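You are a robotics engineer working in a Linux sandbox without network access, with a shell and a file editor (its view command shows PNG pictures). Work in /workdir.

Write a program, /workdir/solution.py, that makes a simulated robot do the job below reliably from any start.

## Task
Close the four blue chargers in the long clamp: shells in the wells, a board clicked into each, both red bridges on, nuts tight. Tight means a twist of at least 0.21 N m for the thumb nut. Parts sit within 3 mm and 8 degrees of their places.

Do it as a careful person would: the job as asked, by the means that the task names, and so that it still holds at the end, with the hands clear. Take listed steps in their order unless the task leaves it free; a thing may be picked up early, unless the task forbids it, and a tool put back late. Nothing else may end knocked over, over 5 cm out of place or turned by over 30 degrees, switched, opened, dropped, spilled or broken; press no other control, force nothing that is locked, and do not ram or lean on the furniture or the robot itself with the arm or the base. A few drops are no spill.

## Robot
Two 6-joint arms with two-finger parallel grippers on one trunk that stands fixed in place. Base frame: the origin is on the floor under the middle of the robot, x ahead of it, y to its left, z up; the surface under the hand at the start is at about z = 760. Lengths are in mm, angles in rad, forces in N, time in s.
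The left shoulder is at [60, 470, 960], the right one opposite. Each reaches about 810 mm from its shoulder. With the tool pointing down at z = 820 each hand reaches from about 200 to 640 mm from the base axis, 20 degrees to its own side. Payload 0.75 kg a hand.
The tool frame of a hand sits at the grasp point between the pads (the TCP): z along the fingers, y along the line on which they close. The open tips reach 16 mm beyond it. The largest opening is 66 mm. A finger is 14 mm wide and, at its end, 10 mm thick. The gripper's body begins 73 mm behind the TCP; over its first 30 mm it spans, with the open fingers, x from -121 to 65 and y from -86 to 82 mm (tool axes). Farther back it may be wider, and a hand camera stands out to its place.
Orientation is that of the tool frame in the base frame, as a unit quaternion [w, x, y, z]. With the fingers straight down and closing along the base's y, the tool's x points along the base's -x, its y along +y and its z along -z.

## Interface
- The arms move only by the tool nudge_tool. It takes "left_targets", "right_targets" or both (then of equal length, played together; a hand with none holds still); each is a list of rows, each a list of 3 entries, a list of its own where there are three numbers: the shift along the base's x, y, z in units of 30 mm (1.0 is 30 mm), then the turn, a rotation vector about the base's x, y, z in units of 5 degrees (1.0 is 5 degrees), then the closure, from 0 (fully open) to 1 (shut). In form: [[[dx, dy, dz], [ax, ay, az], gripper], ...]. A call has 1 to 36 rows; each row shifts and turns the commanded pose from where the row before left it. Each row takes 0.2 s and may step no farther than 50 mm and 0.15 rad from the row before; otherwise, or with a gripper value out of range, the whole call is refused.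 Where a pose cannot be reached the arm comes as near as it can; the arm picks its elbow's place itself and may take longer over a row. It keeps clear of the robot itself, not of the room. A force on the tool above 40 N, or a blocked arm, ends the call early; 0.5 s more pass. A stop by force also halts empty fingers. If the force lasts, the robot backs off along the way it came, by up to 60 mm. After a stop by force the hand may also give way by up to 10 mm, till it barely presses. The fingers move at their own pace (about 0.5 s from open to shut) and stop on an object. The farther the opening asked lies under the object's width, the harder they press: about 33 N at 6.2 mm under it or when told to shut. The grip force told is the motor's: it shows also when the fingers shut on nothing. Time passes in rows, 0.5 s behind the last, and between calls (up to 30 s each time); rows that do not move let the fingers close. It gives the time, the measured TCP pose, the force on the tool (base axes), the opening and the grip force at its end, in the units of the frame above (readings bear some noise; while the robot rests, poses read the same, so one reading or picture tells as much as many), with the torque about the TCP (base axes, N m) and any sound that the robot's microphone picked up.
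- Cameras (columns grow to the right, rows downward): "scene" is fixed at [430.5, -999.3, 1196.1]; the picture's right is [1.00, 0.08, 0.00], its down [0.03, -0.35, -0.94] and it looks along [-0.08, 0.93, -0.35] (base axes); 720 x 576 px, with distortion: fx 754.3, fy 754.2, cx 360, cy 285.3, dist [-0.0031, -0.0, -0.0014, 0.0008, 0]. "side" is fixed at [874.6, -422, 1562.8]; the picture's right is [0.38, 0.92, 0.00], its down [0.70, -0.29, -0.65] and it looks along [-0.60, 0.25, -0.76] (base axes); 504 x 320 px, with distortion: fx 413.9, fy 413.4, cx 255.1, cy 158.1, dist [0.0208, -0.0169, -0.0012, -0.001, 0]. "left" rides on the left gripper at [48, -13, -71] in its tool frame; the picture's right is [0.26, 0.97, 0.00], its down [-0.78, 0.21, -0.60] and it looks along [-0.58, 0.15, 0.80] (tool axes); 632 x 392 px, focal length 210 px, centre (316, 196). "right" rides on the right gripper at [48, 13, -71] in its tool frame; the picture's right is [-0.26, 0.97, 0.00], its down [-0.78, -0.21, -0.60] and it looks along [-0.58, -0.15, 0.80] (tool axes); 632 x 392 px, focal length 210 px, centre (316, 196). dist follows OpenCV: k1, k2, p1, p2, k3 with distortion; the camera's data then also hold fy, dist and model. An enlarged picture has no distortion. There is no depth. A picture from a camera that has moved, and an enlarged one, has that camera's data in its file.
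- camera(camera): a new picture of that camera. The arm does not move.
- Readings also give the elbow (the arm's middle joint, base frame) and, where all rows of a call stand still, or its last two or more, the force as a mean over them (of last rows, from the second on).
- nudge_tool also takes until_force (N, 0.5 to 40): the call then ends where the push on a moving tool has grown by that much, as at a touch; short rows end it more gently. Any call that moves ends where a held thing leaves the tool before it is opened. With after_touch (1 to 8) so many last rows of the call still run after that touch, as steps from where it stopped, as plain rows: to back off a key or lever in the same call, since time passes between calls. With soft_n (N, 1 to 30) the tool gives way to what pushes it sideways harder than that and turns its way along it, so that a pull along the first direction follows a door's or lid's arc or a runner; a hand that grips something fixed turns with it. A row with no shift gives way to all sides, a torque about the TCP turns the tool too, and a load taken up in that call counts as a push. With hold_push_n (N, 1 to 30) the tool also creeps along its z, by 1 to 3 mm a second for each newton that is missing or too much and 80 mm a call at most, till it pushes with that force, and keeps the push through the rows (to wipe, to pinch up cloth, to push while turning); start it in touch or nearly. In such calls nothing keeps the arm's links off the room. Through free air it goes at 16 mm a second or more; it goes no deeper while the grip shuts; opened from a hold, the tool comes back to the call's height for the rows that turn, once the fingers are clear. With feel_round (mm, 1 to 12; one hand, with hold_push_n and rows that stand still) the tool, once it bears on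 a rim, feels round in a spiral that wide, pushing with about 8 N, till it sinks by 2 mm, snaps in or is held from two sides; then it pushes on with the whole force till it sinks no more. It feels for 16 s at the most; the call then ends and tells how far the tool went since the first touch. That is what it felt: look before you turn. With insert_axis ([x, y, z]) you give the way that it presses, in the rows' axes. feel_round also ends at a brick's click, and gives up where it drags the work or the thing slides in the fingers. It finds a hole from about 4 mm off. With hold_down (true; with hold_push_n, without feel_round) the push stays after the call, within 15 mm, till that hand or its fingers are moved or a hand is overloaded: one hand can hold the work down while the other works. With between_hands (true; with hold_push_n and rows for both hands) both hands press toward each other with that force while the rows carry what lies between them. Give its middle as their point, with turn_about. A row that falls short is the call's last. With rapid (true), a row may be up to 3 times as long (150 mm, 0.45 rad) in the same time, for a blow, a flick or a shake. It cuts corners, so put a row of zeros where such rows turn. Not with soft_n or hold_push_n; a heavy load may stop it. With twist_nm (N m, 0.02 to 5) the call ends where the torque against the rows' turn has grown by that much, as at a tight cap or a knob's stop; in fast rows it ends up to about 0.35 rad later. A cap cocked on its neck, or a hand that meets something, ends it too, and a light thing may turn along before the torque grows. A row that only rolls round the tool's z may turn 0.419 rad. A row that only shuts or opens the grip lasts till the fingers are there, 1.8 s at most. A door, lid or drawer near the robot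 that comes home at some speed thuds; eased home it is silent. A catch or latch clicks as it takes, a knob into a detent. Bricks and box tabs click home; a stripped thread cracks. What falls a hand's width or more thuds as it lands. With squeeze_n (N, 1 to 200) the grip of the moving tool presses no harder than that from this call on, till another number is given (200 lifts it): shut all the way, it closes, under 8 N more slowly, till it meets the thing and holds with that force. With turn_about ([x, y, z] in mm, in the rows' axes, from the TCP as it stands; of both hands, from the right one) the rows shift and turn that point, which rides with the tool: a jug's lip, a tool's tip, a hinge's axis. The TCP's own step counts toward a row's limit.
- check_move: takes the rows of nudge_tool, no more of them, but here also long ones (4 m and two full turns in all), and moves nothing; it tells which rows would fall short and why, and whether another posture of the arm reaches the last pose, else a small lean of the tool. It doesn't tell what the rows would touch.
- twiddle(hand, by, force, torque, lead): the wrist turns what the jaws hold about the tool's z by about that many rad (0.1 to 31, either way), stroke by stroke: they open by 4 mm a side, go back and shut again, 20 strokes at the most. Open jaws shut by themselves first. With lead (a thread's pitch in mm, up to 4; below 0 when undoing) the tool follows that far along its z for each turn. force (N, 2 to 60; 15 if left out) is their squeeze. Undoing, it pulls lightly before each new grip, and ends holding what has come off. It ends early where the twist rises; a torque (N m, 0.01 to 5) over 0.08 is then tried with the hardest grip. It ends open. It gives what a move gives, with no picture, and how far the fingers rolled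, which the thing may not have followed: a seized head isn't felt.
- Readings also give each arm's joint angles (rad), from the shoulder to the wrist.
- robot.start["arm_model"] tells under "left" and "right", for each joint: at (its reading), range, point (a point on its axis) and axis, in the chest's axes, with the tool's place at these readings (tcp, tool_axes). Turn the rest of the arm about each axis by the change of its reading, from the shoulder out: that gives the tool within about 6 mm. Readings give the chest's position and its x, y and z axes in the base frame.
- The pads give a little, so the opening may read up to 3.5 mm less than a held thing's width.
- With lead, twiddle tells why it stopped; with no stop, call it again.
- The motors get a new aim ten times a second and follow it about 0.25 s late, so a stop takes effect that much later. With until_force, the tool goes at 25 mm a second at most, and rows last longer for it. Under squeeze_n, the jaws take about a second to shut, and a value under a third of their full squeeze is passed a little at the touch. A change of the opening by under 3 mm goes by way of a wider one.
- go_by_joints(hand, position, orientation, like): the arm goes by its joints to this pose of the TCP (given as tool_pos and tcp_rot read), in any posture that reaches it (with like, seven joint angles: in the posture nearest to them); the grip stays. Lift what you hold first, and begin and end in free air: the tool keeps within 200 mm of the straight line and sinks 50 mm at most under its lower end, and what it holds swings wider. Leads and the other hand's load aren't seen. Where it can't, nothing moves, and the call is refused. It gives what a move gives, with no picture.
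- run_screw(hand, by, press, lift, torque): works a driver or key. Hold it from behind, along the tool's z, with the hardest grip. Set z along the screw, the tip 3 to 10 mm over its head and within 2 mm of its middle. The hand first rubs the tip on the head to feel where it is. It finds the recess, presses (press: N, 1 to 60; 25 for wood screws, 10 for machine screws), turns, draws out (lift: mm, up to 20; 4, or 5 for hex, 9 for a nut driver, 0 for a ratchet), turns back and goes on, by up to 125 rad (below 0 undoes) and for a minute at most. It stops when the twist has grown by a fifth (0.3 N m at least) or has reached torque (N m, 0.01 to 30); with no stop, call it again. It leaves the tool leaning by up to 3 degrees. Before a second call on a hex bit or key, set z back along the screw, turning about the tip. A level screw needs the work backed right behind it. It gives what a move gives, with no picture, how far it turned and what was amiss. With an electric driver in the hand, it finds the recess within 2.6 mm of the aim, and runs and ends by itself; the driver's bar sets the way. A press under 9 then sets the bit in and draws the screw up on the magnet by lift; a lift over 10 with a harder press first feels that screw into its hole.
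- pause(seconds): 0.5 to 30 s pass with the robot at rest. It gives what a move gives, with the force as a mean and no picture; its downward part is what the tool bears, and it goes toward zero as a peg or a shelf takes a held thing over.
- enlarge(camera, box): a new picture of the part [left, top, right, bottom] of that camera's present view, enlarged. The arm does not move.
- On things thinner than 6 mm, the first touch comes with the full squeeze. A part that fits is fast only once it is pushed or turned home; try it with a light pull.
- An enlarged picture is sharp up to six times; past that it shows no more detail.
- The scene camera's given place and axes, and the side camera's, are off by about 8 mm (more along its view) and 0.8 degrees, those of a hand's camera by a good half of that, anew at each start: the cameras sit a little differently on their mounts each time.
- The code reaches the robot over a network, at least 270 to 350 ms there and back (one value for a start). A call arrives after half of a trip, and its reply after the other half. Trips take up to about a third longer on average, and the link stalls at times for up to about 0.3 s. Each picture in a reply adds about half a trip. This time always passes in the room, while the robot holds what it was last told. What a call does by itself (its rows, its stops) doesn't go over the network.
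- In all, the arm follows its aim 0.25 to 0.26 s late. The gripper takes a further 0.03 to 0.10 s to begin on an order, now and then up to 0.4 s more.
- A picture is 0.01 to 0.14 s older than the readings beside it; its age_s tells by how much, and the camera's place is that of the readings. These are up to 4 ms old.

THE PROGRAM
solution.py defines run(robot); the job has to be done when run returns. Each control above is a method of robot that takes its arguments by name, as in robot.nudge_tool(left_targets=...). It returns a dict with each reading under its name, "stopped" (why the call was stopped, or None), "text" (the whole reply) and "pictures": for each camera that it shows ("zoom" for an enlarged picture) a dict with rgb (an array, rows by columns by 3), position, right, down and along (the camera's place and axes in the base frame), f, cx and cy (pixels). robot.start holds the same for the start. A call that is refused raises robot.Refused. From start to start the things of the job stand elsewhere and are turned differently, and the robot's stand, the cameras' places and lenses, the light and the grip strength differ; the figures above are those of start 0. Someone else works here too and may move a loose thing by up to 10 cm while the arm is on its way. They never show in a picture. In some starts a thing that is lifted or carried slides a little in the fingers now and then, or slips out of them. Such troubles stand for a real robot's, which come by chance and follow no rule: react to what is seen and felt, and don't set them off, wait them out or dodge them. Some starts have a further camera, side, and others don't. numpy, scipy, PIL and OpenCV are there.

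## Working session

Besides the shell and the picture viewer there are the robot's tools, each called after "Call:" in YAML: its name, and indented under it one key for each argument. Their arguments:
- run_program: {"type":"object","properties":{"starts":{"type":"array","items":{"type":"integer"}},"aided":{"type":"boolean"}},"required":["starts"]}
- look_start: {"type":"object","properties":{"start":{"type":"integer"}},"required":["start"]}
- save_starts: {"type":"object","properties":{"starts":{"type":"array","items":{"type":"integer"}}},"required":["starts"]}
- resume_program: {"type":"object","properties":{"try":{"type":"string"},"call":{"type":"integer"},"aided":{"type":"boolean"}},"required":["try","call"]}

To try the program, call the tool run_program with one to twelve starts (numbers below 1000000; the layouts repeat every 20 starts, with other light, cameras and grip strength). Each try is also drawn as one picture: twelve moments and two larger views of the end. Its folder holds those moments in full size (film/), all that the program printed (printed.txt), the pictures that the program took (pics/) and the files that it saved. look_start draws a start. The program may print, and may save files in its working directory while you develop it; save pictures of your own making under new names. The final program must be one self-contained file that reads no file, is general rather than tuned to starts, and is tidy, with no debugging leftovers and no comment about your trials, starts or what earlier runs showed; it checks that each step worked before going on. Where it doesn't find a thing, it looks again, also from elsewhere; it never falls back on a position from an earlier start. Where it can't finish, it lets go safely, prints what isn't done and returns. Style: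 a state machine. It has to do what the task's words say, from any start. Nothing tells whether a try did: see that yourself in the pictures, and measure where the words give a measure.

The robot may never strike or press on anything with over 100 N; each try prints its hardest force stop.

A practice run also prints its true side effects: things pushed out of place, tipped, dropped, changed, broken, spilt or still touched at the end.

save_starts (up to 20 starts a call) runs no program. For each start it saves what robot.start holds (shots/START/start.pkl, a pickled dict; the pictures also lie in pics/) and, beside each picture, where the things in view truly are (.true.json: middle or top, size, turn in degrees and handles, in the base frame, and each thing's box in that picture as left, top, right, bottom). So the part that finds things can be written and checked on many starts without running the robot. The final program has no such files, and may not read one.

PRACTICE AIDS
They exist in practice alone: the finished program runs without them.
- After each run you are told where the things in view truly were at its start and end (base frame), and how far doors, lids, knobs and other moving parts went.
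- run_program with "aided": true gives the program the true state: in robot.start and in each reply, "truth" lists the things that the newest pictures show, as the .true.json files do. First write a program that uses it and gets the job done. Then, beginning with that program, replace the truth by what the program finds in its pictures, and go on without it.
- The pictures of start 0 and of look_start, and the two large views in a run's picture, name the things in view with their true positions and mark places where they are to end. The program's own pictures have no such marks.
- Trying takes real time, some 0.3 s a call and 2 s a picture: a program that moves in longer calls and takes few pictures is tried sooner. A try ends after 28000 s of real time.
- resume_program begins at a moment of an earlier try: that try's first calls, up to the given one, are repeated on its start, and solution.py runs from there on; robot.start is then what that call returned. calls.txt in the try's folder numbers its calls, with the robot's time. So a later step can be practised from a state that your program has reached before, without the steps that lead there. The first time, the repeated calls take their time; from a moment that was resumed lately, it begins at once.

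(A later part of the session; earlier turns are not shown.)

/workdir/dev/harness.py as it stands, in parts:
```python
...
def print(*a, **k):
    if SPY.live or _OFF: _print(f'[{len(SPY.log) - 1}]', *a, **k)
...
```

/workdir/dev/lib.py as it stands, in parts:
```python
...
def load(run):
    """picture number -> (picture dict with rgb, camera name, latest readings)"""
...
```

Call:
run_program:
  starts: [8,12,5]

```text
start 8: the program ran to its end; ended at 874 s after 534 calls; force stops 0; side effects: bridge nut is still touched; picture: runs/019_start8/film.png
truly, at the start (base frame, mm): blue shell middle [364.0, 72.0, 793.0], turned -102.0 degrees; blue shell middle [352.0, 13.0, 793.0], turned -102.0 degrees; blue shell middle [340.0, -46.0, 793.0], turned -102.0 degrees; blue shell middle [328.0, -105.0, 793.0], turned -102.0 degrees; red bridge middle [365.0, 189.0, 767.0], turned -24.0 degrees; red bridge middle [501.0, -126.0, 767.0], turned 83.0 degrees; tested board middle [312.0, 82.0, 791.0], turned -101.0 degrees; tested board middle [300.0, 24.0, 791.0], turned -102.0 degrees; tested board middle [287.0, -35.0, 791.0], turned -102.0 degrees; tested board middle [275.0, -94.0, 791.0], turned -102.0 degrees; thumb nut middle [293.0, -226.0, 768.0], turned 105.0 degrees; thumb nut middle [322.0, -390.0, 768.0], turned 15.0 degrees; grey kit tray middle [320.0, -11.0, 774.0], turned -102.0 degrees; tester power button middle [544.0, 75.0, 787.0], slid to -0.0 (shut 0.0, open 3.0); test button middle [544.0, 122.0, 787.0], slid to -0.0 (shut 0.0, open 3.0); usb test plug middle [503.0, 25.0, 764.0], turned -90.0 degrees
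truly, at the end (base frame, mm): blue shell middle [411.0, -179.0, 792.0], turned -90.0 degrees; blue shell middle [411.0, -381.0, 792.0], turned -91.0 degrees; blue shell middle [411.0, -308.0, 792.0], turned -90.0 degrees; blue shell middle [410.0, -253.0, 792.0], turned -92.0 degrees; red bridge middle [411.0, -344.0, 832.0], turned -90.0 degrees; red bridge middle [410.0, -215.0, 832.0], turned 90.0 degrees; tested board middle [411.0, -179.0, 804.0], turned -90.0 degrees; tested board middle [411.0, -381.0, 804.0], turned -90.0 degrees; tested board middle [411.0, -308.0, 804.0], turned -90.0 degrees; tested board middle [410.0, -253.0, 804.0], turned -91.0 degrees; thumb nut middle [410.0, -215.0, 854.0], turned 105.0 degrees; thumb nut middle [322.0, -390.0, 768.0], turned 15.0 degrees; fitted charger board middle [591.0, -166.0, 770.0], turned -50.0 degrees; charger middle [600.0, -158.0, 770.0], turned -50.0 degrees; fitted charger board middle [567.0, -64.0, 770.0], turned -105.0 degrees; charger middle [578.0, -67.0, 770.0], turned -105.0 degrees
truly, parts that move: tester power button slides from 0 (shut) to 3 (open) mm: -0 at the start, -0 to -0 on the way, -0 at the end; test button slides from 0 (shut) to 3 (open) mm: -0 at the start, -0 to -0 on the way, -0 at the end
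=False [-1.2 -0.7 z7.9 F2] [-1.1 -0.8 z5.1 F2] [-0.9 -1.2 z2.4 F2] [-0.8 -1.2 z2.1 F2] [-0.5 0.4 z1.7 F2] [1.0 1.6 z1.6 F2] [-1.0 0.4 z-0.0 F2]
[412]    load p35 True s0.92/77 slid (0.4 -0.9 -1.1 -0.2 -0.0 -0.1) w21.0 
[427]    lower n15 met=True [-0.2 -0.9 z20.4 F2] [-0.3 -0.8 z16.9 F2] [0.2 -0.5 z14.1 F2] [-0.8 -0.1 z10.9 F1] [-0.5 -1.2 z8.4 F2] [-0.2 -1.0 z6.3 F2] [-0.2 -0.7 z3.9 F9]
[432]    confirm p36 bridge True s1.00/96 moved (-0.2 0.4 -1.3 -0.7 -0.6 0.2) at (-0.5 64.7 42.2) 
[432] == 9 bridge left cost 16 tilt 0 along 0 from (370 196 775) to tray (0 -60 15)
[436]    confirm p37 bridge True s0.92/100 moved (-8.0 -3.7 -1.2 -0.3 -0.5 0.6) at (370.1 187.6 774.2) 
[444]    lower n7 met=False [0.3 0.7 z19.2 F3] [-0.6 -0.2 z13.7 F3] [-0.4 0.5 z10.2 F3] [-0.1 0.1 z7.2 F3] [0.4 0.6 z3.8 F3] [0.3 0.8 z1.0 F3] [-0.8 0.8 z-1.1 F2]
[450]    load p38 True s0.94/72 slid (0.1 -1.1 -2.8 -0.1 0.0 -0.3) w21.0 missed tray
[468]    lower n18 met=True [1.6 -2.0 z15.6 F-2] [1.2 -1.6 z8.9 F-1] [-1.2 1.9 z3.5 F-1] [-1.1 0.5 z2.6 F-2] [-0.3 -1.3 z5.2 F-2] [0.8 -0.9 z4.7 F-1] [0.4 -0.2 z0.5 F4]
[475]    confirm p39 bridge True s1.00/100 moved (4.1 0.0 -3.8 -0.9 0.0 1.1) at (4.6 -60.2 11.2) 
[475] == 9 bridge right cost 18 tilt 0 along 0 from (319 -65 800) to clamp (0 -65 44)
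[478]    confirm p40 bridge True s0.99/98 moved (2.3 -1.6 1.7 -0.2 -0.0 0.2) at (6.9 -61.7 12.9) 
[486]    lower n7 met=False [0.8 -0.5 z17.9 F2] [1.4 0.6 z14.2 F2] [0.2 -0.2 z10.6 F2] [-0.3 -0.9 z6.8 F2] [-0.3 -0.6 z3.8 F3] [-1.0 -1.4 z0.9 F1] [-1.8 -1.8 z-2.0 F2]
[490]    load p41 True s0.92/78 slid (0.3 -0.0 1.0 0.7 -0.0 0.1) w21.4 
[506]    lower n16 met=True [-0.6 0.8 z18.9 F2] [-0.1 0.1 z16.0 F2] [0.2 0.3 z12.7 F1] [-0.1 0.6 z10.4 F3] [-0.2 0.5 z7.6 F2] [-0.1 0.5 z4.2 F4] [0.0 0.4 z3.8 F13]
[511]    confirm p42 bridge True s0.99/93 moved (0.5 -0.2 -1.2 -0.5 -0.6 -0.0) at (0.5 -64.8 42.3) 
[511] == 10 nut right cost 0 tilt 0 along 0 from (298 -227 776) to clamp (0 65 60)
[513]    confirm p43 nut True s1.00/52 moved (-0.8 -1.3 -0.1 0.5 -0.3 0.0) at (297.0 -228.6 775.9) 
[522]    lower n9 met=False [-0.6 -1.4 z12.8 F2] [-0.3 -1.2 z9.8 F3] [-1.3 -0.9 z6.2 F1] [-1.0 -0.9 z5.5 F2] [0.5 -0.5 z5.3 F2] [0.2 0.9 z3.9 F2] [0.2 0.7 z0.4 F3]
[527]    load p44 True s0.96/41 slid (0.2 -0.6 -0.4 0.2 0.0 0.0) w26.3 
[534]    lower n7 met=True [1.3 -0.4 z28.1 F1] [0.6 0.6 z22.0 F2] [-0.4 0.6 z19.5 F1] [-1.1 0.7 z16.3 F2] [-0.8 -0.1 z15.2 F1] [0.1 -0.1 z12.5 F2] [-0.2 -0.6 z11.5 F12]
real time 856 calls 534 pics 44

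start 12: the program ran to its end; ended at 400 s after 253 calls; force stops 0; side effects: lot shell is still touched; picture: runs/019_start12/film.png
truly, at the start (base frame, mm): blue shell middle [472.0, 80.0, 793.0], turned -90.0 degrees; blue shell middle [472.0, 20.0, 793.0], turned -90.0 degrees; blue shell middle [472.0, -40.0, 793.0], turned -90.0 degrees; blue shell middle [472.0, -100.0, 793.0], turned -90.0 degrees; red bridge middle [331.0, -9.0, 767.0], turned 129.0 degrees; red bridge middle [340.0, -194.0, 767.0], turned 157.0 degrees; tested board middle [418.0, 80.0, 791.0], turned -90.0 degrees; tested board middle [418.0, 20.0, 791.0], turned -90.0 degrees; tested board middle [418.0, -40.0, 791.0], turned -90.0 degrees; tested board middle [418.0, -100.0, 791.0], turned -90.0 degrees; thumb nut middle [302.0, -388.0, 768.0], turned 41.0 degrees; thumb nut middle [364.0, -403.0, 768.0], turned -41.0 degrees; grey kit tray middle [445.0, -10.0, 774.0], turned -90.0 degrees; fitted charger board middle [617.0, -114.0, 770.0], turned -105.0 degrees; fitted charger board middle [641.0, -216.0, 770.0], turned -50.0 degrees; charger middle [628.0, -117.0, 770.0], turned -105.0 degrees
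truly, at the end (base frame, mm): blue shell middle [476.0, 18.0, 825.0], turned -89.0 degrees; blue shell middle [460.0, -430.0, 792.0], turned -90.0 degrees; blue shell middle [460.0, -358.0, 792.0], turned -90.0 degrees; blue shell middle [460.0, -299.0, 792.0], turned -90.0 degrees; red bridge middle [331.0, -9.0, 767.0], turned 129.0 degrees; red bridge middle [340.0, -194.0, 767.0], turned 157.0 degrees; tested board middle [420.0, 81.0, 791.0], turned -89.0 degrees; tested board middle [421.0, 21.0, 791.0], turned -88.0 degrees; tested board middle [423.0, -39.0, 791.0], turned -88.0 degrees; tested board middle [424.0, -99.0, 791.0], turned -88.0 degrees; thumb nut middle [302.0, -388.0, 768.0], turned 41.0 degrees; thumb nut middle [364.0, -403.0, 768.0], turned -41.0 degrees; grey kit tray middle [449.0, -9.0, 774.0], turned -89.0 degrees; usb test plug middle [553.0, -25.0, 764.0], turned -90.0 degrees; tester power button middle [594.0, 25.0, 787.0], slid to -0.0 (shut 0.0, open 3.0); test button middle [594.0, 72.0, 787.0], slid to -0.0 (shut 0.0, open 3.0)
truly, parts that move: tester power button slides from 0 (shut) to 3 (open) mm: -0 at the start, -0 to -0 on the way, -0 at the end; test button slides from 0 (shut) to 3 (open) mm: -0 at the start, -0 to -0 on the way, -0 at the end
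F6] [0.0 -0.1 z20.2 F15]
[158] Trouble: the shell stopped 15 mm over its seat
[160]    load p21 True s0.89/42 slid (-0.1 -0.2 0.0 0.2 -0.0 -0.1) w19.5 missed tray
[163]    lower n3 met=True [-4.9 6.4 z20.4 F5] [-1.0 1.4 z20.4 F3] [-0.4 0.6 z20.2 F13]
[164] Trouble: the shell stopped 15 mm over its seat
[166]    load p22 True s0.91/41 slid (0.1 0.1 0.3 -0.2 -0.0 -0.0) w19.5 missed tray
[174]    lower n7 met=True [-1.2 1.6 z29.2 F-2] [-0.4 0.9 z27.2 F-1] [-0.9 1.5 z20.8 F0] [0.7 0.8 z24.9 F-2] [0.9 0.5 z20.6 F2] [-0.0 0.4 z23.0 F-1] [-0.7 -0.7 z20.7 F9]
[175] Trouble: the shell stopped 16 mm over its seat
[177]    load p23 True s0.88/42 slid (0.0 -0.1 0.2 0.1 -0.0 0.0) w19.5 missed tray
[190]    lower n13 met=True [-0.1 0.8 z19.9 F2] [-0.1 0.4 z18.4 F2] [0.1 -0.3 z17.5 F1] [-0.2 -0.5 z15.1 F0] [-0.1 -1.2 z13.4 F1] [-0.1 -1.2 z12.8 F3] [-0.0 -1.3 z12.8 F6]
[191] Trouble: the shell stopped 8 mm over its seat
[193]    load p24 True s0.91/42 slid (-0.3 0.0 0.1 -0.1 -0.1 -0.0) w19.5 missed tray
[202]    lower n8 met=True [3.7 -3.5 z41.3 F1] [-1.8 2.2 z31.4 F-3] [1.4 -1.3 z35.6 F1] [0.1 0.2 z24.0 F0] [-0.5 0.4 z21.2 F2] [-0.4 0.3 z21.1 F5] [-0.1 -0.5 z21.0 F7]
[203] Trouble: the shell stopped 16 mm over its seat
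[205]    load p25 True s0.88/42 slid (-0.3 -0.0 -0.4 -0.3 -0.1 0.0) w19.5 missed tray
[214]    lower n8 met=True [2.1 -1.4 z34.5 F-2] [-0.9 1.6 z20.6 F0] [-0.7 1.4 z20.6 F-0] [1.0 -0.5 z20.7 F-0] [-0.6 0.2 z24.5 F-1] [-1.5 0.3 z20.7 F-1] [-0.7 -0.6 z20.4 F6]
[215] Trouble: the shell stopped 15 mm over its seat
[217]    load p26 True s0.89/41 slid (0.7 -0.1 0.1 -0.1 0.0 -0.0) w19.5 missed tray
[226]    lower n8 met=True [-1.3 0.1 z24.6 F-3] [-0.2 -0.8 z25.9 F0] [0.6 1.1 z20.7 F1] [1.0 0.7 z20.7 F1] [-0.5 1.1 z20.8 F-1] [-0.4 -0.6 z23.5 F-2] [-0.8 -0.4 z20.6 F8]
[227] Trouble: the shell stopped 16 mm over its seat
[229]    load p27 True s0.88/41 slid (0.1 0.1 -0.0 0.0 -0.0 0.0) w19.5 missed tray
[241]    lower n12 met=True [-0.1 -0.8 z21.0 F-0] [-0.0 -0.8 z20.6 F1] [-0.3 -0.3 z20.6 F2] [0.2 0.3 z21.0 F-2] [1.5 -1.0 z20.8 F0] [0.6 0.1 z20.5 F4] [0.7 -0.2 z20.3 F13]
[242] Trouble: the shell stopped 15 mm over its seat
[244]    load p28 True s0.89/42 slid (-0.1 -0.1 -0.2 -0.4 -0.0 -0.0) w19.5 missed tray
[252]    lower n7 met=True [0.8 -1.1 z36.1 F-1] [0.8 -1.2 z33.7 F-1] [-0.0 -0.4 z24.3 F-1] [-0.0 -0.5 z21.2 F-0] [-0.5 -0.1 z20.5 F0] [-0.2 -0.3 z20.4 F3] [0.1 -0.7 z20.3 F14]
[253] Trouble: the shell stopped 15 mm over its seat
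real time 453 calls 253 pics 28

start 5: the program ran to its end; ended at 1257 s after 767 calls; force stops 0; side effects: bridge nut on the floor; bridge nut is still touched; picture: runs/019_start5/film.png
truly, at the start (base frame, mm): blue shell middle [434.0, 226.0, 793.0], turned -87.0 degrees; blue shell middle [436.0, 166.0, 793.0], turned -87.0 degrees; blue shell middle [439.0, 106.0, 793.0], turned -87.0 degrees; blue shell middle [442.0, 46.0, 793.0], turned -87.0 degrees; red bridge middle [287.0, 108.0, 767.0], turned -130.0 degrees; red bridge middle [284.0, -188.0, 767.0], turned -166.0 degrees; tested board middle [380.0, 223.0, 791.0], turned -87.0 degrees; tested board middle [383.0, 163.0, 791.0], turned -87.0 degrees; tested board middle [385.0, 103.0, 791.0], turned -87.0 degrees; tested board middle [388.0, 43.0, 791.0], turned -87.0 degrees; thumb nut middle [316.0, -101.0, 768.0], turned -7.0 degrees; thumb nut middle [256.0, -260.0, 768.0], turned -99.0 degrees; grey kit tray middle [411.0, 134.0, 774.0], turned -87.0 degrees; fitted charger board middle [567.0, -14.0, 770.0], turned -105.0 degrees; usb test plug middle [503.0, 75.0, 764.0], turned -90.0 degrees; charger middle [578.0, -17.0, 770.0], turned -105.0 degrees
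truly, at the end (base frame, mm): blue shell middle [410.0, -128.0, 792.0], turned -92.0 degrees; blue shell middle [411.0, -332.0, 792.0], turned -90.0 degrees; blue shell middle [410.0, -259.0, 792.0], turned -91.0 degrees; blue shell middle [411.0, -202.0, 792.0], turned -90.0 degrees; red bridge middle [410.0, -295.0, 832.0], turned -90.0 degrees; red bridge middle [410.0, -165.0, 832.0], turned -90.0 degrees; tested board middle [410.0, -128.0, 804.0], turned -94.0 degrees; tested board middle [411.0, -332.0, 804.0], turned -90.0 degrees; tested board middle [410.0, -259.0, 804.0], turned -90.0 degrees; tested board middle [410.0, -202.0, 804.0], turned -89.0 degrees; thumb nut middle [410.0, -165.0, 854.0], turned -8.0 degrees; thumb nut middle [-510.0, -303.0, 8.0], turned -105.0 degrees; fitted charger board middle [591.0, -116.0, 770.0], turned -50.0 degrees; charger middle [600.0, -108.0, 770.0], turned -50.0 degrees; fitted charger board middle [567.0, -14.0, 770.0], turned -105.0 degrees; charger middle [578.0, -17.0, 770.0], turned -105.0 degrees
truly, parts that move: test button slides from 0 (shut) to 3 (open) mm: -0 at the start, -0 to -0 on the way, -0 at the end; tester power button slides from 0 (shut) to 3 (open) mm: -0 at the start, -0 to -0 on the way, -0 at the end
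 0 from (276 -189 775) to clamp (0 65 44)
[660]    confirm p67 bridge True s1.00/100 moved (2.4 2.3 -0.3 0.2 0.1 -0.9) at (279.1 -191.0 775.0) 
[669]    lower n9 met=False [-0.8 -0.4 z15.0 F2] [-1.0 -0.7 z11.6 F3] [0.2 -0.4 z6.9 F2] [0.2 -0.7 z4.4 F2] [-0.7 -1.5 z1.5 F3] [-0.1 -0.3 z1.1 F2] [-1.3 -0.9 z-1.0 F3]
[674]    load p68 True s0.95/78 slid (0.2 -0.4 -1.1 -0.1 -0.0 -0.0) w21.0 
[689]    lower n15 met=True [-0.2 0.7 z17.6 F1] [-0.2 0.6 z15.7 F1] [0.5 0.2 z13.1 F2] [-0.1 0.3 z10.2 F1] [-0.4 0.0 z6.5 F2] [0.1 0.4 z4.6 F4] [0.5 0.6 z4.0 F11]
[694]    confirm p69 bridge True s1.00/93 moved (-0.4 0.2 -0.5 -0.1 -0.7 0.2) at (0.1 65.8 43.0) 
[694] == 9 bridge right cost 16 tilt 8 along -16 from (290 116 776) to clamp (0 -65 44)
[697]    confirm p70 bridge True s1.00/100 moved (2.7 -11.1 -1.5 0.5 0.1 -1.5) at (284.9 105.8 774.2) 
[706]    lower n8 met=False [0.3 -1.9 z14.0 F3] [0.1 -0.3 z10.4 F2] [0.0 0.7 z7.7 F2] [-0.1 0.5 z6.0 F2] [-0.0 0.7 z3.6 F2] [-0.2 0.4 z0.8 F2] [-0.6 0.5 z-0.5 F1]
[711]    load p71 True s0.90/68 slid (-0.2 0.1 -1.2 -0.4 -0.0 -0.1) w21.6 
[726]    lower n15 met=True [0.6 -0.2 z19.3 F1] [0.5 -0.3 z17.2 F2] [0.8 -0.2 z13.4 F1] [-0.0 -0.7 z11.1 F2] [-0.7 -0.5 z7.8 F2] [-0.2 -0.3 z4.8 F2] [0.4 -0.1 z4.5 F13]
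[731]    confirm p72 bridge True s1.00/83 moved (-0.1 -0.0 -0.6 -0.3 -0.6 0.1) at (0.3 -65.1 42.9) 
[731] == 10 nut right cost 0 tilt 0 along 0 from (249 -261 776) to clamp (0 65 60)
[733]    confirm p73 nut True s1.00/52 moved (0.5 -1.2 -0.2 0.3 0.8 0.0) at (249.5 -262.4 775.7) 
[741]    lower n8 met=False [0.1 -0.6 z21.8 F4] [-1.6 -1.7 z14.4 F3] [0.0 0.5 z10.6 F3] [-0.7 -0.7 z7.2 F2] [-0.4 -0.6 z4.8 F3] [-0.2 -0.4 z1.0 F2] [-0.4 -0.8 z0.3 F2]
[745] Trouble: the right arm was stopped: stopped in row 10 (right hand): the held thing left the tool; the commanded pose is now the measured one
[746] Trouble: the nut has slipped out of the fingers
[746] == 10 nut right cost 0 tilt 0 along 0 from (322 -94 776) to clamp (0 65 60)
[748]    confirm p74 nut True s1.00/52 moved (-10.9 -10.3 -0.2 0.6 -0.0 0.0) at (310.9 -104.5 775.6) 
[755]    lower n6 met=False [-0.7 -0.1 z19.0 F2] [-0.4 0.3 z13.4 F3] [-0.0 -0.9 z9.8 F3] [-0.5 -1.1 z6.9 F3] [0.3 0.0 z4.2 F2] [0.3 -0.1 z0.8 F2]
[760]    load p75 True s0.91/40 slid (0.1 -0.2 -0.5 0.1 -0.0 0.0) w26.7 
[767]    lower n7 met=True [1.4 1.2 z32.4 F2] [0.5 0.6 z24.0 F1] [-0.7 0.7 z21.7 F2] [-0.2 0.4 z18.2 F2] [-0.5 0.4 z15.3 F3] [-0.1 -0.3 z12.3 F5] [-0.1 -0.3 z12.2 F9]
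real time 1286 calls 767 pics 75
```

```bash
cd /workdir; grep -v '   lower' runs/019_start5/printed.txt | cut -c1-170; python3 - <<'E'
import pickle
log=pickle.load(open('runs/019_start5/log.pkl','rb'))
for i in range(741,748):
    n,k,r=log[i]; print(i,n,len(k.get('right_targets',[])),r.get('t'),r.get('right_tool_pos'),r.get('right_width'),r.get('right_finger_force'),r.get('heard'),r.get('stopped'))
import numpy as np
print(np.round(np.cumsum([r[0] for r in log[745][1]['right_targets']],0)*30))
print(log[745][2]['text'])
E
```

```text
[8] == 0 shell right cost 24 tilt 24 along -2 from (445 55 822) to clamp (0 29 26)
[10]    confirm p9 shell False s0.37/46 moved (0.0 0.0 0.0 0.0 0.0 -0.0) at (27.0 -90.0 33.0) missed tray
[10] Trouble: the shell is not where it was
[10]  > search
[16] == 0 shell right cost 16 tilt 16 along -1 from (434 45 822) to clamp (0 29 26)
[18]    confirm p13 shell True s1.00/46 moved (0.1 0.1 0.0 -0.0 0.0 0.3) at (27.1 -89.9 33.0) 
[28]    load p14 True s0.74/44 slid (0.2 -1.4 -1.7 -0.1 0.1 0.3) w19.3 
[50]    confirm p15 shell True s1.00/46 moved (-0.3 -0.9 0.2 0.1 0.0 0.2) at (0.8 28.5 26.2) 
[50] == 1 shell left cost 34 tilt 0 along 0 from (432 109 822) to tray (27 -90 33)
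[53]    confirm p16 shell True s1.00/31 moved (0.1 0.1 0.0 -0.0 0.0 -0.1) at (27.1 -29.9 33.0) 
[67]    load p17 True s0.86/42 slid (-0.0 -0.2 -1.0 -0.1 -0.1 0.1) w19.4 
[86]    confirm p18 shell True s1.00/46 moved (-0.2 -0.3 0.3 -0.0 0.1 -0.1) at (27.3 -91.0 33.3) 
[86] == 1 shell right cost 20 tilt 20 along -2 from (441 44 822) to clamp (0 -29 26)
[89]    confirm p19 shell True s1.00/46 moved (-0.1 0.1 -0.0 0.1 0.0 0.1) at (27.2 -90.9 33.2) 
[100]    load p20 True s0.84/44 slid (0.1 0.4 1.2 -1.7 0.1 -0.0) w19.6 
[122]    confirm p21 shell True s1.00/46 moved (-0.5 0.1 0.3 0.1 0.1 -0.0) at (0.7 -28.8 26.3) 
[122] == 2 shell left cost 34 tilt 0 along 0 from (435 163 822) to tray (27 -90 33)
[125]    confirm p22 shell True s1.00/46 moved (0.0 0.1 -0.0 -0.0 0.0 -0.0) at (27.0 30.1 33.0) 
[138]    load p23 True s0.80/42 slid (0.0 0.8 2.1 -0.8 -0.1 0.2) w19.1 
[159]    confirm p24 shell True s1.00/46 moved (-0.2 0.0 0.2 0.1 0.0 0.2) at (26.9 -91.7 33.2) 
[159] == 2 shell right cost 20 tilt 20 along -2 from (440 42 822) to clamp (0 -101 26)
[162]    confirm p25 shell True s1.00/46 moved (-0.0 0.1 -0.1 0.0 0.0 0.2) at (26.9 -91.5 33.1) 
[174]    load p26 True s0.93/41 slid (0.1 -0.4 0.4 0.8 -0.0 0.0) w19.4 
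[194]    confirm p27 shell True s1.00/46 moved (0.0 0.7 0.1 0.1 0.1 0.7) at (0.1 -100.5 26.1) 
[194] == 3 shell left cost 34 tilt 0 along 0 from (432 223 822) to tray (27 -90 33)
[197]    confirm p28 shell True s1.00/46 moved (-0.0 0.1 -0.0 -0.0 0.0 -0.0) at (27.0 90.1 33.0) 
[210]    load p29 True s0.82/43 slid (-0.2 0.8 -2.0 -0.4 -0.1 0.2) w19.4 
[230]    confirm p30 shell True s1.00/46 moved (-0.3 0.5 0.3 -0.0 0.1 -0.2) at (27.5 -90.2 33.3) 
[230] == 3 shell right cost 20 tilt 20 along -2 from (441 43 822) to clamp (0 101 26)
[233]    confirm p31 shell True s1.00/46 moved (-0.2 -0.0 -0.1 0.0 0.0 0.3) at (27.3 -90.2 33.2) 
[248]    load p32 False s0.70/40 slid (0.0 0.0 0.0 0.0 -0.0 -0.0) w19.4 
[248] Trouble: the shell is not seen in the fingers
[250]    load p33 False s0.69/40 slid (0.0 0.0 0.0 0.0 -0.0 -0.0) w19.4 
[250] Trouble: the shell is not seen in the fingers
[252]    load p34 False s0.69/40 slid (0.0 0.0 0.0 0.0 -0.0 -0.0) w19.4 
[252] Trouble: the shell is not seen in the fingers
[254]    load p35 False s0.68/40 slid (0.0 0.0 0.0 0.0 -0.0 -0.0) w19.4 
[254] Trouble: the shell is not seen in the fingers
[256]    load p36 False s0.68/40 slid (0.0 0.0 0.0 0.0 -0.0 -0.0) w19.4 
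[256] Trouble: the shell is not seen in the fingers
[258]    load p37 False s0.69/40 slid (0.0 0.0 0.0 0.0 -0.0 -0.0) w19.4 
[258] Trouble: the shell is not seen in the fingers
[260]    load p38 False s0.68/40 slid (0.0 0.0 0.0 0.0 -0.0 -0.0) w19.4 
[260] Trouble: the shell is not seen in the fingers
[262]    load p39 True s0.70/39 slid (0.0 0.0 -5.7 -1.4 0.0 -0.1) w19.4 
[280]    confirm p40 shell True s1.00/46 moved (-0.8 -0.7 0.1 0.0 0.0 -0.5) at (-0.1 101.6 26.1) 
[280] == 4 board right cost 8 tilt 8 along -1 from (388 41 811) to clamp (0 29 28)
[282]    confirm p41 board True s0.98/64 moved (0.1 0.1 0.0 -0.0 0.0 -0.3) at (-26.9 -89.9 21.8) 
[296]    load p42 True s0.99/51 slid (0.3 0.2 1.0 0.4 0.0 0.2) w15.9 
[332]    confirm p43 board True s0.97/64 moved (-1.1 -0.0 1.1 -0.5 -0.2 0.4) at (0.7 28.7 29.6) 
[332] == 5 board left cost 22 tilt 0 along 0 from (385 101 811) to tray (-27 -90 22)
[335]    confirm p44 board True s1.00/64 moved (0.1 0.0 0.0 0.1 0.0 0.2) at (-26.9 -30.0 21.8) 
[348]    load p45 True s0.94/52 slid (0.5 0.5 0.6 -0.3 0.0 -0.1) w15.6 
[368]    confirm p46 board True s1.00/64 moved (-0.0 0.2 -0.0 0.6 0.5 0.2) at (-26.6 -90.2 21.8) 
[368] == 5 board right cost 8 tilt 8 along -1 from (390 41 811) to clamp (0 -29 28)
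[371]    confirm p47 board True s0.96/59 moved (-0.2 0.2 0.1 -0.1 -0.0 -0.3) at (-26.7 -90.0 21.9) 
[384]    load p48 True s0.98/54 slid (0.3 0.4 1.7 0.3 0.0 0.1) w15.8 
[419]    confirm p49 board True s1.00/48 moved (0.4 -0.0 0.5 -0.1 0.0 0.2) at (0.5 -29.2 29.0) 
[419] == 6 board left cost 22 tilt 0 along 0 from (383 162 811) to tray (-27 -90 22)
[422]    confirm p50 board True s1.00/64 moved (-0.0 0.0 0.0 0.1 0.0 0.4) at (-27.0 30.0 21.8) 
[436]    load p51 True s0.94/52 slid (0.1 0.5 0.3 0.5 -0.0 -0.1) w15.9 
[458]    confirm p52 board True s0.99/64 moved (-0.0 0.4 -0.2 0.4 0.1 0.2) at (-26.8 -90.8 21.6) 
[458] == 6 board right cost 8 tilt 8 along -1 from (392 42 811) to clamp (0 -101 28)
[461]    confirm p53 board True s0.95/59 moved (-0.0 0.2 0.1 -0.0 -0.0 -0.2) at (-26.9 -90.6 21.8) 
[473]    load p54 True s0.99/54 slid (0.3 0.9 2.4 0.3 0.0 0.1) w15.5 
[510]    confirm p55 board True s0.95/64 moved (0.7 -0.1 1.1 -0.4 -0.0 -0.8) at (0.8 -101.1 29.6) 
[510] == 7 board left cost 22 tilt 0 along 0 from (380 223 811) to tray (-27 -90 22)
[513]    confirm p56 board True s0.97/63 moved (-0.1 -0.1 -0.0 0.1 0.0 0.2) at (-27.1 89.9 21.8) 
[527]    load p57 True s0.98/53 slid (-0.2 0.1 0.3 0.3 -0.0 -0.1) w16.0 
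[538] Trouble: the board stopped 16 mm over its seat
[540]    load p58 True s0.98/53 slid (0.1 0.3 0.4 0.0 0.0 -0.1) w16.0 
[549] Trouble: the board stopped 15 mm over its seat
[551]    load p59 True s0.96/53 slid (-0.2 0.2 0.5 -2.6 -0.0 -0.0) w16.0 
[561] Trouble: the board stopped 15 mm over its seat
[563]    load p60 True s0.93/53 slid (0.2 -0.1 0.3 -0.0 0.0 -0.1) w16.0 
[571] Trouble: the board stopped 19 mm over its seat
[573]    load p61 True s0.94/53 slid (-0.1 0.2 -0.1 -0.6 -0.0 0.0) w16.0 
[584] Trouble: the board stopped 16 mm over its seat
[586]    load p62 True s0.93/53 slid (-0.3 -0.1 0.2 -0.1 -0.0 0.0) w16.0 
[606]    confirm p63 board True s0.99/64 moved (-1.7 0.5 0.1 0.2 -0.2 0.2) at (-26.9 -90.6 21.9) 
[606] == 7 board right cost 8 tilt 8 along -1 from (394 43 811) to clamp (0 101 28)
[609]    confirm p64 board True s0.96/58 moved (-0.0 0.5 0.1 -0.0 0.0 -0.5) at (-26.9 -90.1 21.9) 
[621]    load p65 True s0.96/54 slid (0.3 1.0 1.6 0.7 0.0 0.2) w15.6 
[657]    confirm p66 board True s1.00/50 moved (0.4 0.1 0.5 -0.6 -0.0 -2.6) at (0.2 102.0 29.0) 
[657] == 8 bridge right cost 1 tilt 0 along 0 from (276 -189 775) to clamp (0 65 44)
[660]    confirm p67 bridge True s1.00/100 moved (2.4 2.3 -0.3 0.2 0.1 -0.9) at (279.1 -191.0 775.0) 
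[674]    load p68 True s0.95/78 slid (0.2 -0.4 -1.1 -0.1 -0.0 -0.0) w21.0 
[694]    confirm p69 bridge True s1.00/93 moved (-0.4 0.2 -0.5 -0.1 -0.7 0.2) at (0.1 65.8 43.0) 
[694] == 9 bridge right cost 16 tilt 8 along -16 from (290 116 776) to clamp (0 -65 44)
[697]    confirm p70 bridge True s1.00/100 moved (2.7 -11.1 -1.5 0.5 0.1 -1.5) at (284.9 105.8 774.2) 
[711]    load p71 True s0.90/68 slid (-0.2 0.1 -1.2 -0.4 -0.0 -0.1) w21.6 
[731]    confirm p72 bridge True s1.00/83 moved (-0.1 -0.0 -0.6 -0.3 -0.6 0.1) at (0.3 -65.1 42.9) 
[731] == 10 nut right cost 0 tilt 0 along 0 from (249 -261 776) to clamp (0 65 60)
[733]    confirm p73 nut True s1.00/52 moved (0.5 -1.2 -0.2 0.3 0.8 0.0) at (249.5 -262.4 775.7) 
[745] Trouble: the right arm was stopped: stopped in row 10 (right hand): the held thing left the tool; the commanded pose is now the measured one
[746] Trouble: the nut has slipped out of the fingers
[746] == 10 nut right cost 0 tilt 0 along 0 from (322 -94 776) to clamp (0 65 60)
[748]    confirm p74 nut True s1.00/52 moved (-10.9 -10.3 -0.2 0.6 -0.0 0.0) at (310.9 -104.5 775.6) 
[760]    load p75 True s0.91/40 slid (0.1 -0.2 -0.5 0.1 -0.0 0.0) w26.7 
real time 1286 calls 767 pics 75
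741 nudge_tool 3 1214.9 [253.1, -254.4, 783.1] 41.3 0.2 None None
742 nudge_tool 3 1216.6 [253.6, -254.1, 782.9] 26.7 33.1 None None
743 nudge_tool 3 1218.0 [252.2, -255.0, 787.6] 26.7 33.0 None None
744 nudge_tool 3 1219.5 [253.6, -253.6, 791.4] 26.7 32.8 None None
745 nudge_tool 14 1222.2 [309.5, -219.7, 904.9] 0.0 17.0 thud, thud stopped in row 10 (right hand): the held thing left the tool; the commanded pose is now the measured one
746 nudge_tool 8 1224.7 [405.3, -161.6, 894.8] 0.0 16.7 None None
747 nudge_tool 9 1227.5 [322.3, -83.7, 820.4] 40.6 0.0 None None
[[  1.   1.  18.]
 [  0.   1.  45.]
 [ -0.   0.  74.]
 [ -1.   0. 100.]
 [ -1.  -0. 118.]
 [ 14.   8. 112.]
 [ 36.  21. 111.]
 [ 63.  37. 111.]
 [ 90.  53. 110.]
 [116.  69. 109.]
 [138.  82. 109.]
 [154.  91. 109.]
 [151.  89.  92.]
 [151.  89.  92.]]
t: 1222.2
left_tool_pos: [297.6, 300.8, 1097.6]
left_tcp_rot: [-0.039, 0.14, 0.989, -0.024]
left_contact_force: [0.3, -0.6, 0.3]
left_ft_torque: [-0.02, -0.02, -0.01]
left_width: 28.8
left_finger_force: 0.1
left_joint angles: [0.567, -0.185, 0.0, 1.653, 0.077, 1.726, 0.295]
left_elbow: [62.2, 468.5, 1268.6]
right_tool_pos: [309.5, -219.7, 904.9]
right_tcp_rot: [-0.001, 0.703, 0.71, 0.02]
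right_contact_force: [5.1, 5.0, 0.2]
right_ft_torque: [-0.07, 0.16, 0.01]
right_width: 0.0
right_finger_force: 17.0
right_joint angles: [0.785, 0.086, 0.0, 2.005, 0.003, 1.009, 2.344]
right_elbow: [118.5, -411.3, 1254.0]
right joints allow a turn about the tool's z of: [0.698, -5.411]
chest position: [0.0, -0.2, 960.0]
chest axes: [[1.0, 0.0, 0.0], [0.0, 1.0, 0.0], [0.0, 0.0, 1.0]]
heard: thud, thud
stopped in row 10 (right hand): the held thing left the tool; the commanded pose is now the measured one
```

View /workdir/runs/019_start5/film.png

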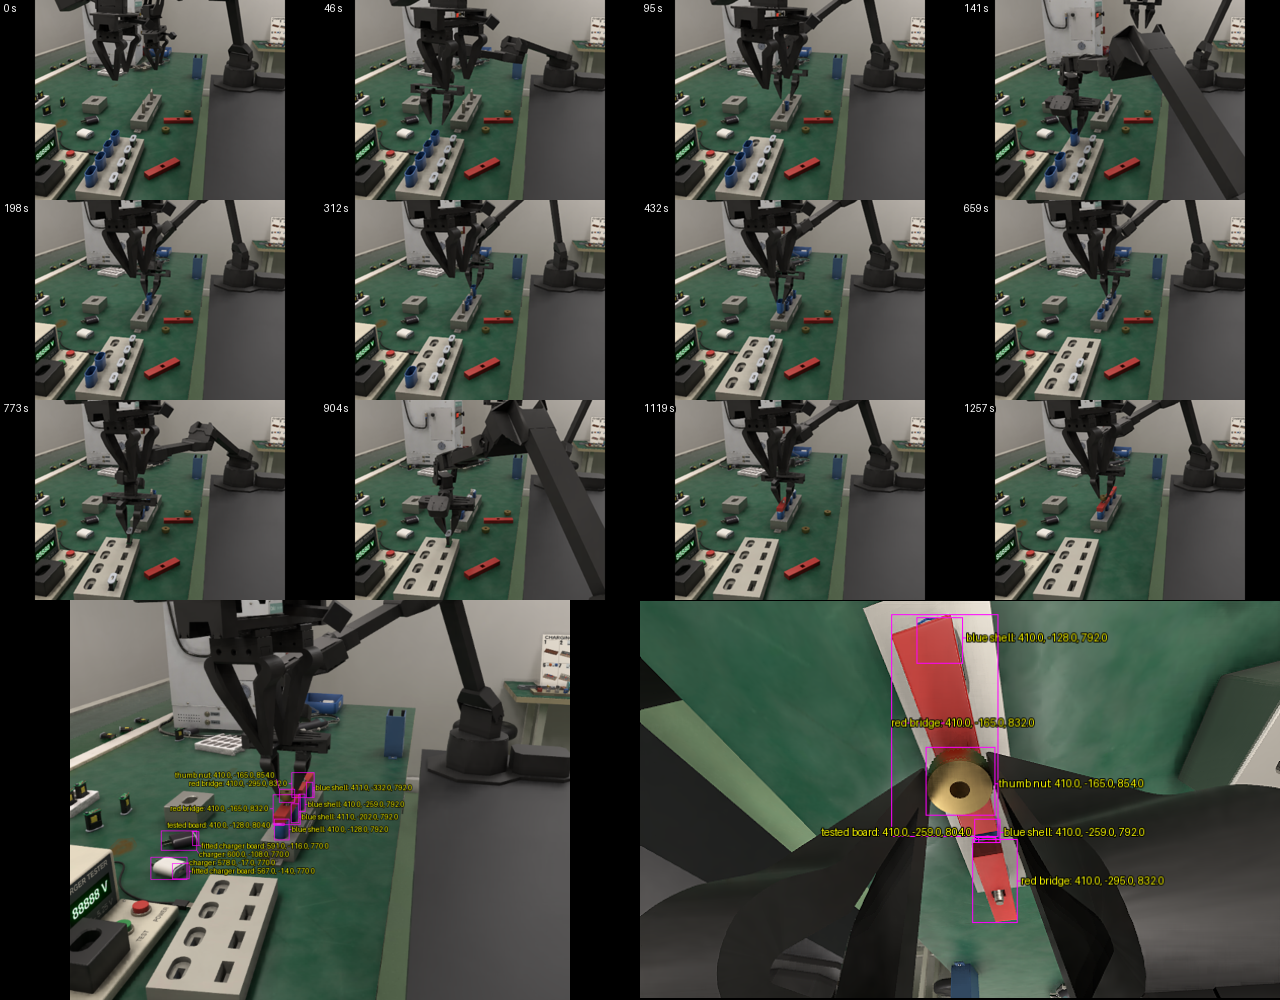

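```bash
cd /workdir && sed -n 1,200p runs/019_start12/printed.txt | awk '/== 3/{f=1} f' | head -14 | cut -c1-220; echo; awk '/==/{f=/left/} f' runs/019_start5/printed.txt | grep lower | cut -c1-220; grep -v '   lower' runs/019_start8/printed.txt | awk '/== 4/{f=1} f' | cut -c1-150 | head -24;  grep '   lower' runs/019_start8/printed.txt | sed -n 10,22p | cut -c1-220
```

```text
[131] == 3 shell left cost 35 tilt 8 along -1 from (472 79 822) to tray (27 30 33)
[134]    confirm p19 shell True s1.00/46 moved (0.8 3.0 -0.3 -0.1 -0.0 1.4) at (27.8 93.0 32.7) missed tray
[143]    lower n8 met=False [-0.5 1.2 z17.3 F2] [-0.4 0.5 z14.0 F3] [-0.9 1.4 z8.5 F2] [-0.9 0.9 z5.4 F2] [-0.3 -0.3 z3.3 F2] [0.4 -1.1 z3.1 F3] [-0.8 0.6 z-2.4 F1]
[149]    load p20 True s0.89/43 slid (-0.1 -0.4 -7.0 0.6 -0.0 -0.1) w19.5 missed tray
[157]    lower n8 met=True [0.7 1.3 z26.1 F2] [1.2 0.9 z25.7 F2] [0.3 0.3 z21.6 F2] [-0.3 0.1 z20.5 F2] [-0.3 -0.0 z20.4 F4] [-0.3 -0.0 z20.4 F6] [0.0 -0.1 z20.2 F15]
[158] Trouble: the shell stopped 15 mm over its seat
[160]    load p21 True s0.89/42 slid (-0.1 -0.2 0.0 0.2 -0.0 -0.1) w19.5 missed tray
[163]    lower n3 met=True [-4.9 6.4 z20.4 F5] [-1.0 1.4 z20.4 F3] [-0.4 0.6 z20.2 F13]
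[164] Trouble: the shell stopped 15 mm over its seat
[166]    load p22 True s0.91/41 slid (0.1 0.1 0.3 -0.2 -0.0 -0.0) w19.5 missed tray
[174]    lower n7 met=True [-1.2 1.6 z29.2 F-2] [-0.4 0.9 z27.2 F-1] [-0.9 1.5 z20.8 F0] [0.7 0.8 z24.9 F-2] [0.9 0.5 z20.6 F2] [-0.0 0.4 z23.0 F-1] [-0.7 -0.7 z20.7 F9]
[175] Trouble: the shell stopped 16 mm over its seat
[177]    load p23 True s0.88/42 slid (0.0 -0.1 0.2 0.1 -0.0 0.0) w19.5 missed tray
[190]    lower n13 met=True [-0.1 0.8 z19.9 F2] [-0.1 0.4 z18.4 F2] [0.1 -0.3 z17.5 F1] [-0.2 -0.5 z15.1 F0] [-0.1 -1.2 z13.4 F1] [-0.1 -1.2 z12.8 F3] [-0.0 -1.3 z12.8 F6]

[61]    lower n7 met=False [0.3 0.8 z20.8 F2] [0.5 0.3 z15.0 F3] [-0.9 1.4 z10.0 F1] [-0.6 0.5 z7.1 F2] [-0.3 0.2 z5.0 F2] [-0.1 -0.3 z1.5 F3] [-0.9 0.3 z-0.4 F2]
[81]    lower n14 met=True [-0.5 -0.3 z18.3 F2] [-0.2 -0.7 z16.1 F2] [-0.6 0.1 z10.9 F1] [-0.1 -0.2 z9.9 F2] [0.1 -1.0 z6.8 F2] [0.5 -0.8 z4.6 F2] [0.7 -0.8 z4.5 F8]
[132]    lower n7 met=False [-1.6 1.1 z24.0 F2] [-1.0 0.6 z16.3 F2] [-0.7 1.0 z11.8 F3] [-0.6 0.6 z8.2 F2] [-0.8 0.4 z6.4 F2] [-0.2 0.3 z3.2 F3] [-0.1 0.1 z-0.7 F2]
[154]    lower n16 met=True [0.4 0.4 z17.8 F1] [-0.0 -0.8 z12.9 F1] [-0.3 -0.5 z11.5 F2] [0.3 -0.1 z11.1 F2] [-0.4 -1.3 z8.7 F2] [0.2 -2.0 z7.4 F4] [0.4 -2.0 z7.3 F12]
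[204]    lower n7 met=False [-1.6 0.7 z25.1 F3] [-1.5 0.8 z17.9 F3] [-0.5 0.3 z12.8 F3] [-0.6 0.2 z8.8 F2] [-0.5 0.4 z6.1 F3] [-0.2 0.2 z3.7 F2] [-0.5 0.2 z-0.1 F3]
[225]    lower n15 met=True [0.4 -1.1 z19.1 F2] [-0.9 -0.1 z16.4 F1] [0.5 -0.1 z15.0 F2] [0.1 0.1 z12.9 F2] [0.7 -0.5 z11.5 F2] [0.3 -0.1 z8.4 F1] [1.0 -0.7 z7.7 F10]
[341]    lower n6 met=False [-1.8 -0.4 z18.1 F2] [-1.6 0.4 z12.7 F1] [-0.8 -0.0 z8.9 F1] [-0.0 0.2 z7.5 F2] [0.4 0.5 z4.3 F3] [0.0 0.9 z0.6 F2]
[363]    lower n15 met=True [-0.7 -0.2 z20.3 F2] [-0.2 -1.0 z18.4 F2] [0.0 -0.2 z16.2 F2] [-0.2 0.7 z11.6 F1] [0.3 -0.1 z10.3 F2] [-0.1 0.3 z7.2 F2] [0.5 -0.5 z5.7 F10]
[429]    lower n7 met=False [-1.3 0.7 z19.9 F2] [-0.5 0.7 z15.0 F2] [-0.6 0.9 z10.8 F2] [-0.8 0.8 z6.3 F2] [-0.8 0.5 z4.2 F2] [-0.5 0.6 z1.9 F2] [-0.4 0.4 z-0.4 F3]
[453]    lower n17 met=True [0.2 -0.1 z20.1 F2] [0.7 -0.7 z17.7 F2] [-0.4 -0.1 z14.0 F2] [0.5 -1.2 z11.9 F3] [0.6 -1.2 z9.2 F2] [0.7 -1.4 z6.2 F3] [0.4 -1.3 z5.4 F8]
[520]    lower n7 met=False [-2.1 1.3 z22.9 F3] [-1.7 0.7 z15.1 F3] [-1.2 0.0 z11.4 F2] [0.1 0.6 z7.9 F3] [-0.3 -0.1 z5.2 F3] [-0.1 -0.1 z2.6 F3] [-0.4 0.2 z-0.2 F2]
[535]    lower n8 met=True [-0.7 0.5 z31.7 F2] [-0.3 0.2 z29.2 F2] [0.5 -0.1 z25.4 F2] [0.4 0.2 z23.7 F2] [0.5 0.4 z20.9 F3] [0.5 0.4 z20.5 F7] [0.6 0.1 z20.5 F11]
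[547]    lower n7 met=True [-2.1 1.2 z43.9 F3] [-2.5 1.0 z36.4 F2] [-0.3 0.2 z32.3 F3] [-0.3 0.1 z28.8 F1] [-0.2 -0.0 z26.3 F2] [0.5 0.3 z23.5 F2] [0.4 -0.7 z19.9 F9]
[559]    lower n8 met=True [-2.0 2.3 z36.4 F2] [0.1 0.5 z34.0 F2] [0.2 0.5 z30.8 F2] [0.2 1.0 z27.9 F2] [-0.4 0.7 z24.1 F3] [-0.4 0.4 z21.8 F1] [1.4 0.4 z20.4 F11]
[570]    lower n7 met=True [-2.0 -0.1 z41.4 F1] [-1.3 0.1 z38.2 F2] [-0.6 0.2 z33.1 F1] [-0.2 0.1 z30.2 F2] [-0.0 0.3 z27.1 F2] [0.2 -0.1 z24.5 F2] [0.6 -0.4 z24.0 F9]
[581]    lower n8 met=True [-1.4 1.3 z35.1 F2] [-1.1 0.0 z29.8 F2] [0.1 -0.0 z28.3 F1] [0.3 -0.1 z25.8 F3] [0.4 0.3 z22.6 F2] [0.6 0.5 z20.8 F6] [0.9 -0.0 z20.6 F10]
[601]    lower n15 met=True [-0.2 0.3 z21.0 F2] [0.0 0.3 z20.6 F5] [0.5 0.1 z14.0 F0] [0.7 0.3 z11.3 F2] [0.6 -0.1 z8.8 F3] [0.7 -0.3 z7.7 F6] [0.6 -1.1 z6.2 F9]
[177] == 4 board right cost 0 tilt 0 along 0 from (283 -95 811) to clamp (0 29 28)
[179]    confirm p22 board True s1.00/64 moved (0.1 -0.0 -0.1 -0.0 0.0 0.3) at (-26.9 -90.0 21.7) 
[194]    load p23 True s0.98/53 slid (0.3 0.3 0.9 0.3 0.0 0.0) w15.6 
[230]    confirm p24 board True s0.95/64 moved (-0.4 -0.1 0.8 -0.4 -0.0 -0.4) at (-0.3 27.7 29.3) 
[230] == 5 board right cost 0 tilt 0 along 0 from (295 -35 811) to clamp (0 -29 28)
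[232]    confirm p25 board True s1.00/64 moved (0.0 -0.0 0.1 -0.1 0.0 0.2) at (-27.0 -30.0 21.9) 
[249]    load p26 True s0.96/53 slid (0.5 0.8 1.0 0.5 0.1 0.1) w15.8 
[283]    confirm p27 board True s1.00/64 moved (-0.3 -0.4 0.4 -0.3 0.1 -0.1) at (0.5 -28.7 28.9) 
[283] == 6 board right cost 0 tilt 0 along 0 from (307 24 811) to clamp (0 -101 28)
[285]    confirm p28 board True s1.00/64 moved (-0.0 -0.0 -0.1 0.0 0.0 0.2) at (-27.0 30.0 21.7) 
[301]    load p29 True s1.00/53 slid (0.3 0.1 1.2 0.1 0.0 0.2) w15.7 
[339]    confirm p30 board True s0.95/64 moved (-1.5 0.3 0.7 -0.4 0.2 -0.3) at (0.5 -100.5 29.2) 
[339] == 7 board right cost 8 tilt 8 along -1 from (320 85 811) to clamp (0 101 28)
[341]    confirm p31 board True s0.96/64 moved (0.0 0.1 0.0 -0.0 0.0 0.6) at (-27.0 90.1 21.8) 
[351]    load p32 True s1.00/54 slid (0.7 0.3 1.2 0.7 0.1 -0.1) w15.6 
[395]    confirm p33 board True s0.98/64 moved (0.5 -0.1 0.9 -0.3 -0.1 0.0) at (0.8 101.5 29.4) 
[395] == 8 bridge right cost 0 tilt 0 along 0 from (505 -128 775) to clamp (0 65 44)
[397]    confirm p34 bridge True s1.00/100 moved (0.2 -1.1 -0.4 0.3 0.1 0.8) at (505.3 -129.1 774.8) 
[412]    load p35 True s0.92/77 slid (0.4 -0.9 -1.1 -0.2 -0.0 -0.1) w21.0 
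[432]    confirm p36 bridge True s1.00/96 moved (-0.2 0.4 -1.3 -0.7 -0.6 0.2) at (-0.5 64.7 42.2) 
[432] == 9 bridge left cost 16 tilt 0 along 0 from (370 196 775) to tray (0 -60 15)
[436]    confirm p37 bridge True s0.92/100 moved (-8.0 -3.7 -1.2 -0.3 -0.5 0.6) at (370.1 187.6 774.2) 
[450]    load p38 True s0.94/72 slid (0.1 -1.1 -2.8 -0.1 0.0 -0.3) w21.0 missed tray
[475]    confirm p39 bridge True s1.00/100 moved (4.1 0.0 -3.8 -0.9 0.0 1.1) at (4.6 -60.2 11.2) 
[187]    lower n8 met=False [-0.8 -1.4 z20.1 F2] [-0.3 -1.3 z13.6 F2] [-0.2 -0.8 z9.9 F2] [0.0 -0.9 z7.2 F3] [-1.0 -0.2 z3.9 F2] [-0.2 0.0 z0.8 F3] [-0.3 -0.2 z0.3 F3]
[212]    lower n18 met=True [-0.7 -0.2 z24.4 F3] [-0.6 -0.3 z21.2 F2] [-0.7 -0.5 z19.3 F2] [-0.2 -1.0 z16.1 F3] [-0.1 -0.7 z12.9 F2] [0.0 -0.7 z11.5 F7] [0.1 -0.7 z11.5 F10]
[226]    lower n9 met=True [-0.8 -1.3 z14.2 F1] [-0.9 -1.4 z13.9 F2] [-0.9 -0.1 z13.2 F2] [0.4 0.7 z12.7 F3] [0.1 0.9 z9.2 F3] [0.2 0.7 z7.2 F4] [0.1 0.5 z6.1 F6 snap]
[243]    lower n11 met=False [-0.8 -1.5 z6.5 F1] [-2.0 -0.7 z5.9 F0] [-1.5 -1.1 z4.7 F1] [0.8 0.4 z4.6 F2] [1.5 1.3 z4.3 F2] [0.2 0.1 z2.6 F0] [-1.0 -0.2 z0.4 F4]
[267]    lower n18 met=True [0.1 -0.1 z26.1 F2] [0.3 0.2 z23.1 F2] [0.3 0.1 z19.5 F3] [-0.3 0.3 z17.0 F2] [-0.0 0.2 z14.5 F3] [-0.1 0.7 z11.6 F3] [0.4 0.8 z11.3 F11]
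[279]    lower n7 met=True [-1.4 -0.4 z22.0 F3] [-1.5 -1.0 z17.6 F2] [-0.4 -1.2 z13.9 F1] [-0.5 -0.1 z10.1 F3] [-0.6 0.1 z8.4 F2] [-0.1 0.4 z7.1 F6] [-0.1 0.6 z5.8 F11 snap]
[295]    lower n10 met=False [-0.1 -1.7 z6.5 F2] [-1.1 -1.1 z5.8 F1] [-0.5 0.4 z5.3 F2] [0.0 1.2 z5.1 F2] [-0.1 1.0 z4.7 F1] [0.8 0.3 z4.3 F2] [-0.0 -1.4 z-0.5 F1]
[323]    lower n22 met=True [0.8 0.2 z27.1 F2] [0.6 0.5 z23.6 F3] [1.2 0.6 z20.5 F3] [1.5 0.9 z18.8 F2] [1.0 0.8 z15.6 F2] [1.0 0.6 z13.9 F6] [1.7 0.3 z13.4 F22]
[335]    lower n7 met=True [-0.8 0.8 z21.9 F3] [-0.7 0.2 z18.9 F3] [-0.1 -1.3 z15.7 F2] [-0.7 -0.1 z12.6 F3] [0.1 -0.3 z9.3 F3] [-0.4 -0.6 z7.0 F5] [1.0 -0.3 z6.2 F13 snap]
[345]    lower n3 met=False [0.6 -1.2 z13.0 F-1] [-0.1 -1.7 z8.4 F0] [-1.8 -2.2 z-0.4 F1]
[377]    lower n26 met=True [0.7 -0.0 z26.4 F3] [0.3 0.7 z23.2 F2] [1.0 0.6 z19.9 F2] [0.3 0.3 z16.9 F3] [0.4 0.2 z14.2 F3] [0.3 0.2 z13.1 F7] [0.7 0.3 z12.9 F12]
[391]    lower n9 met=True [-0.6 -1.5 z13.6 F2] [-0.7 -1.6 z13.3 F2] [-0.6 -0.1 z12.7 F2] [0.1 0.3 z10.8 F3] [0.1 1.3 z9.1 F4] [0.1 0.6 z7.1 F5] [-0.1 0.6 z6.0 F9 snap]
[407]    lower n10 met=False [-1.2 -0.7 z7.9 F2] [-1.1 -0.8 z5.1 F2] [-0.9 -1.2 z2.4 F2] [-0.8 -1.2 z2.1 F2] [-0.5 0.4 z1.7 F2] [1.0 1.6 z1.6 F2] [-1.0 0.4 z-0.0 F2]
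```

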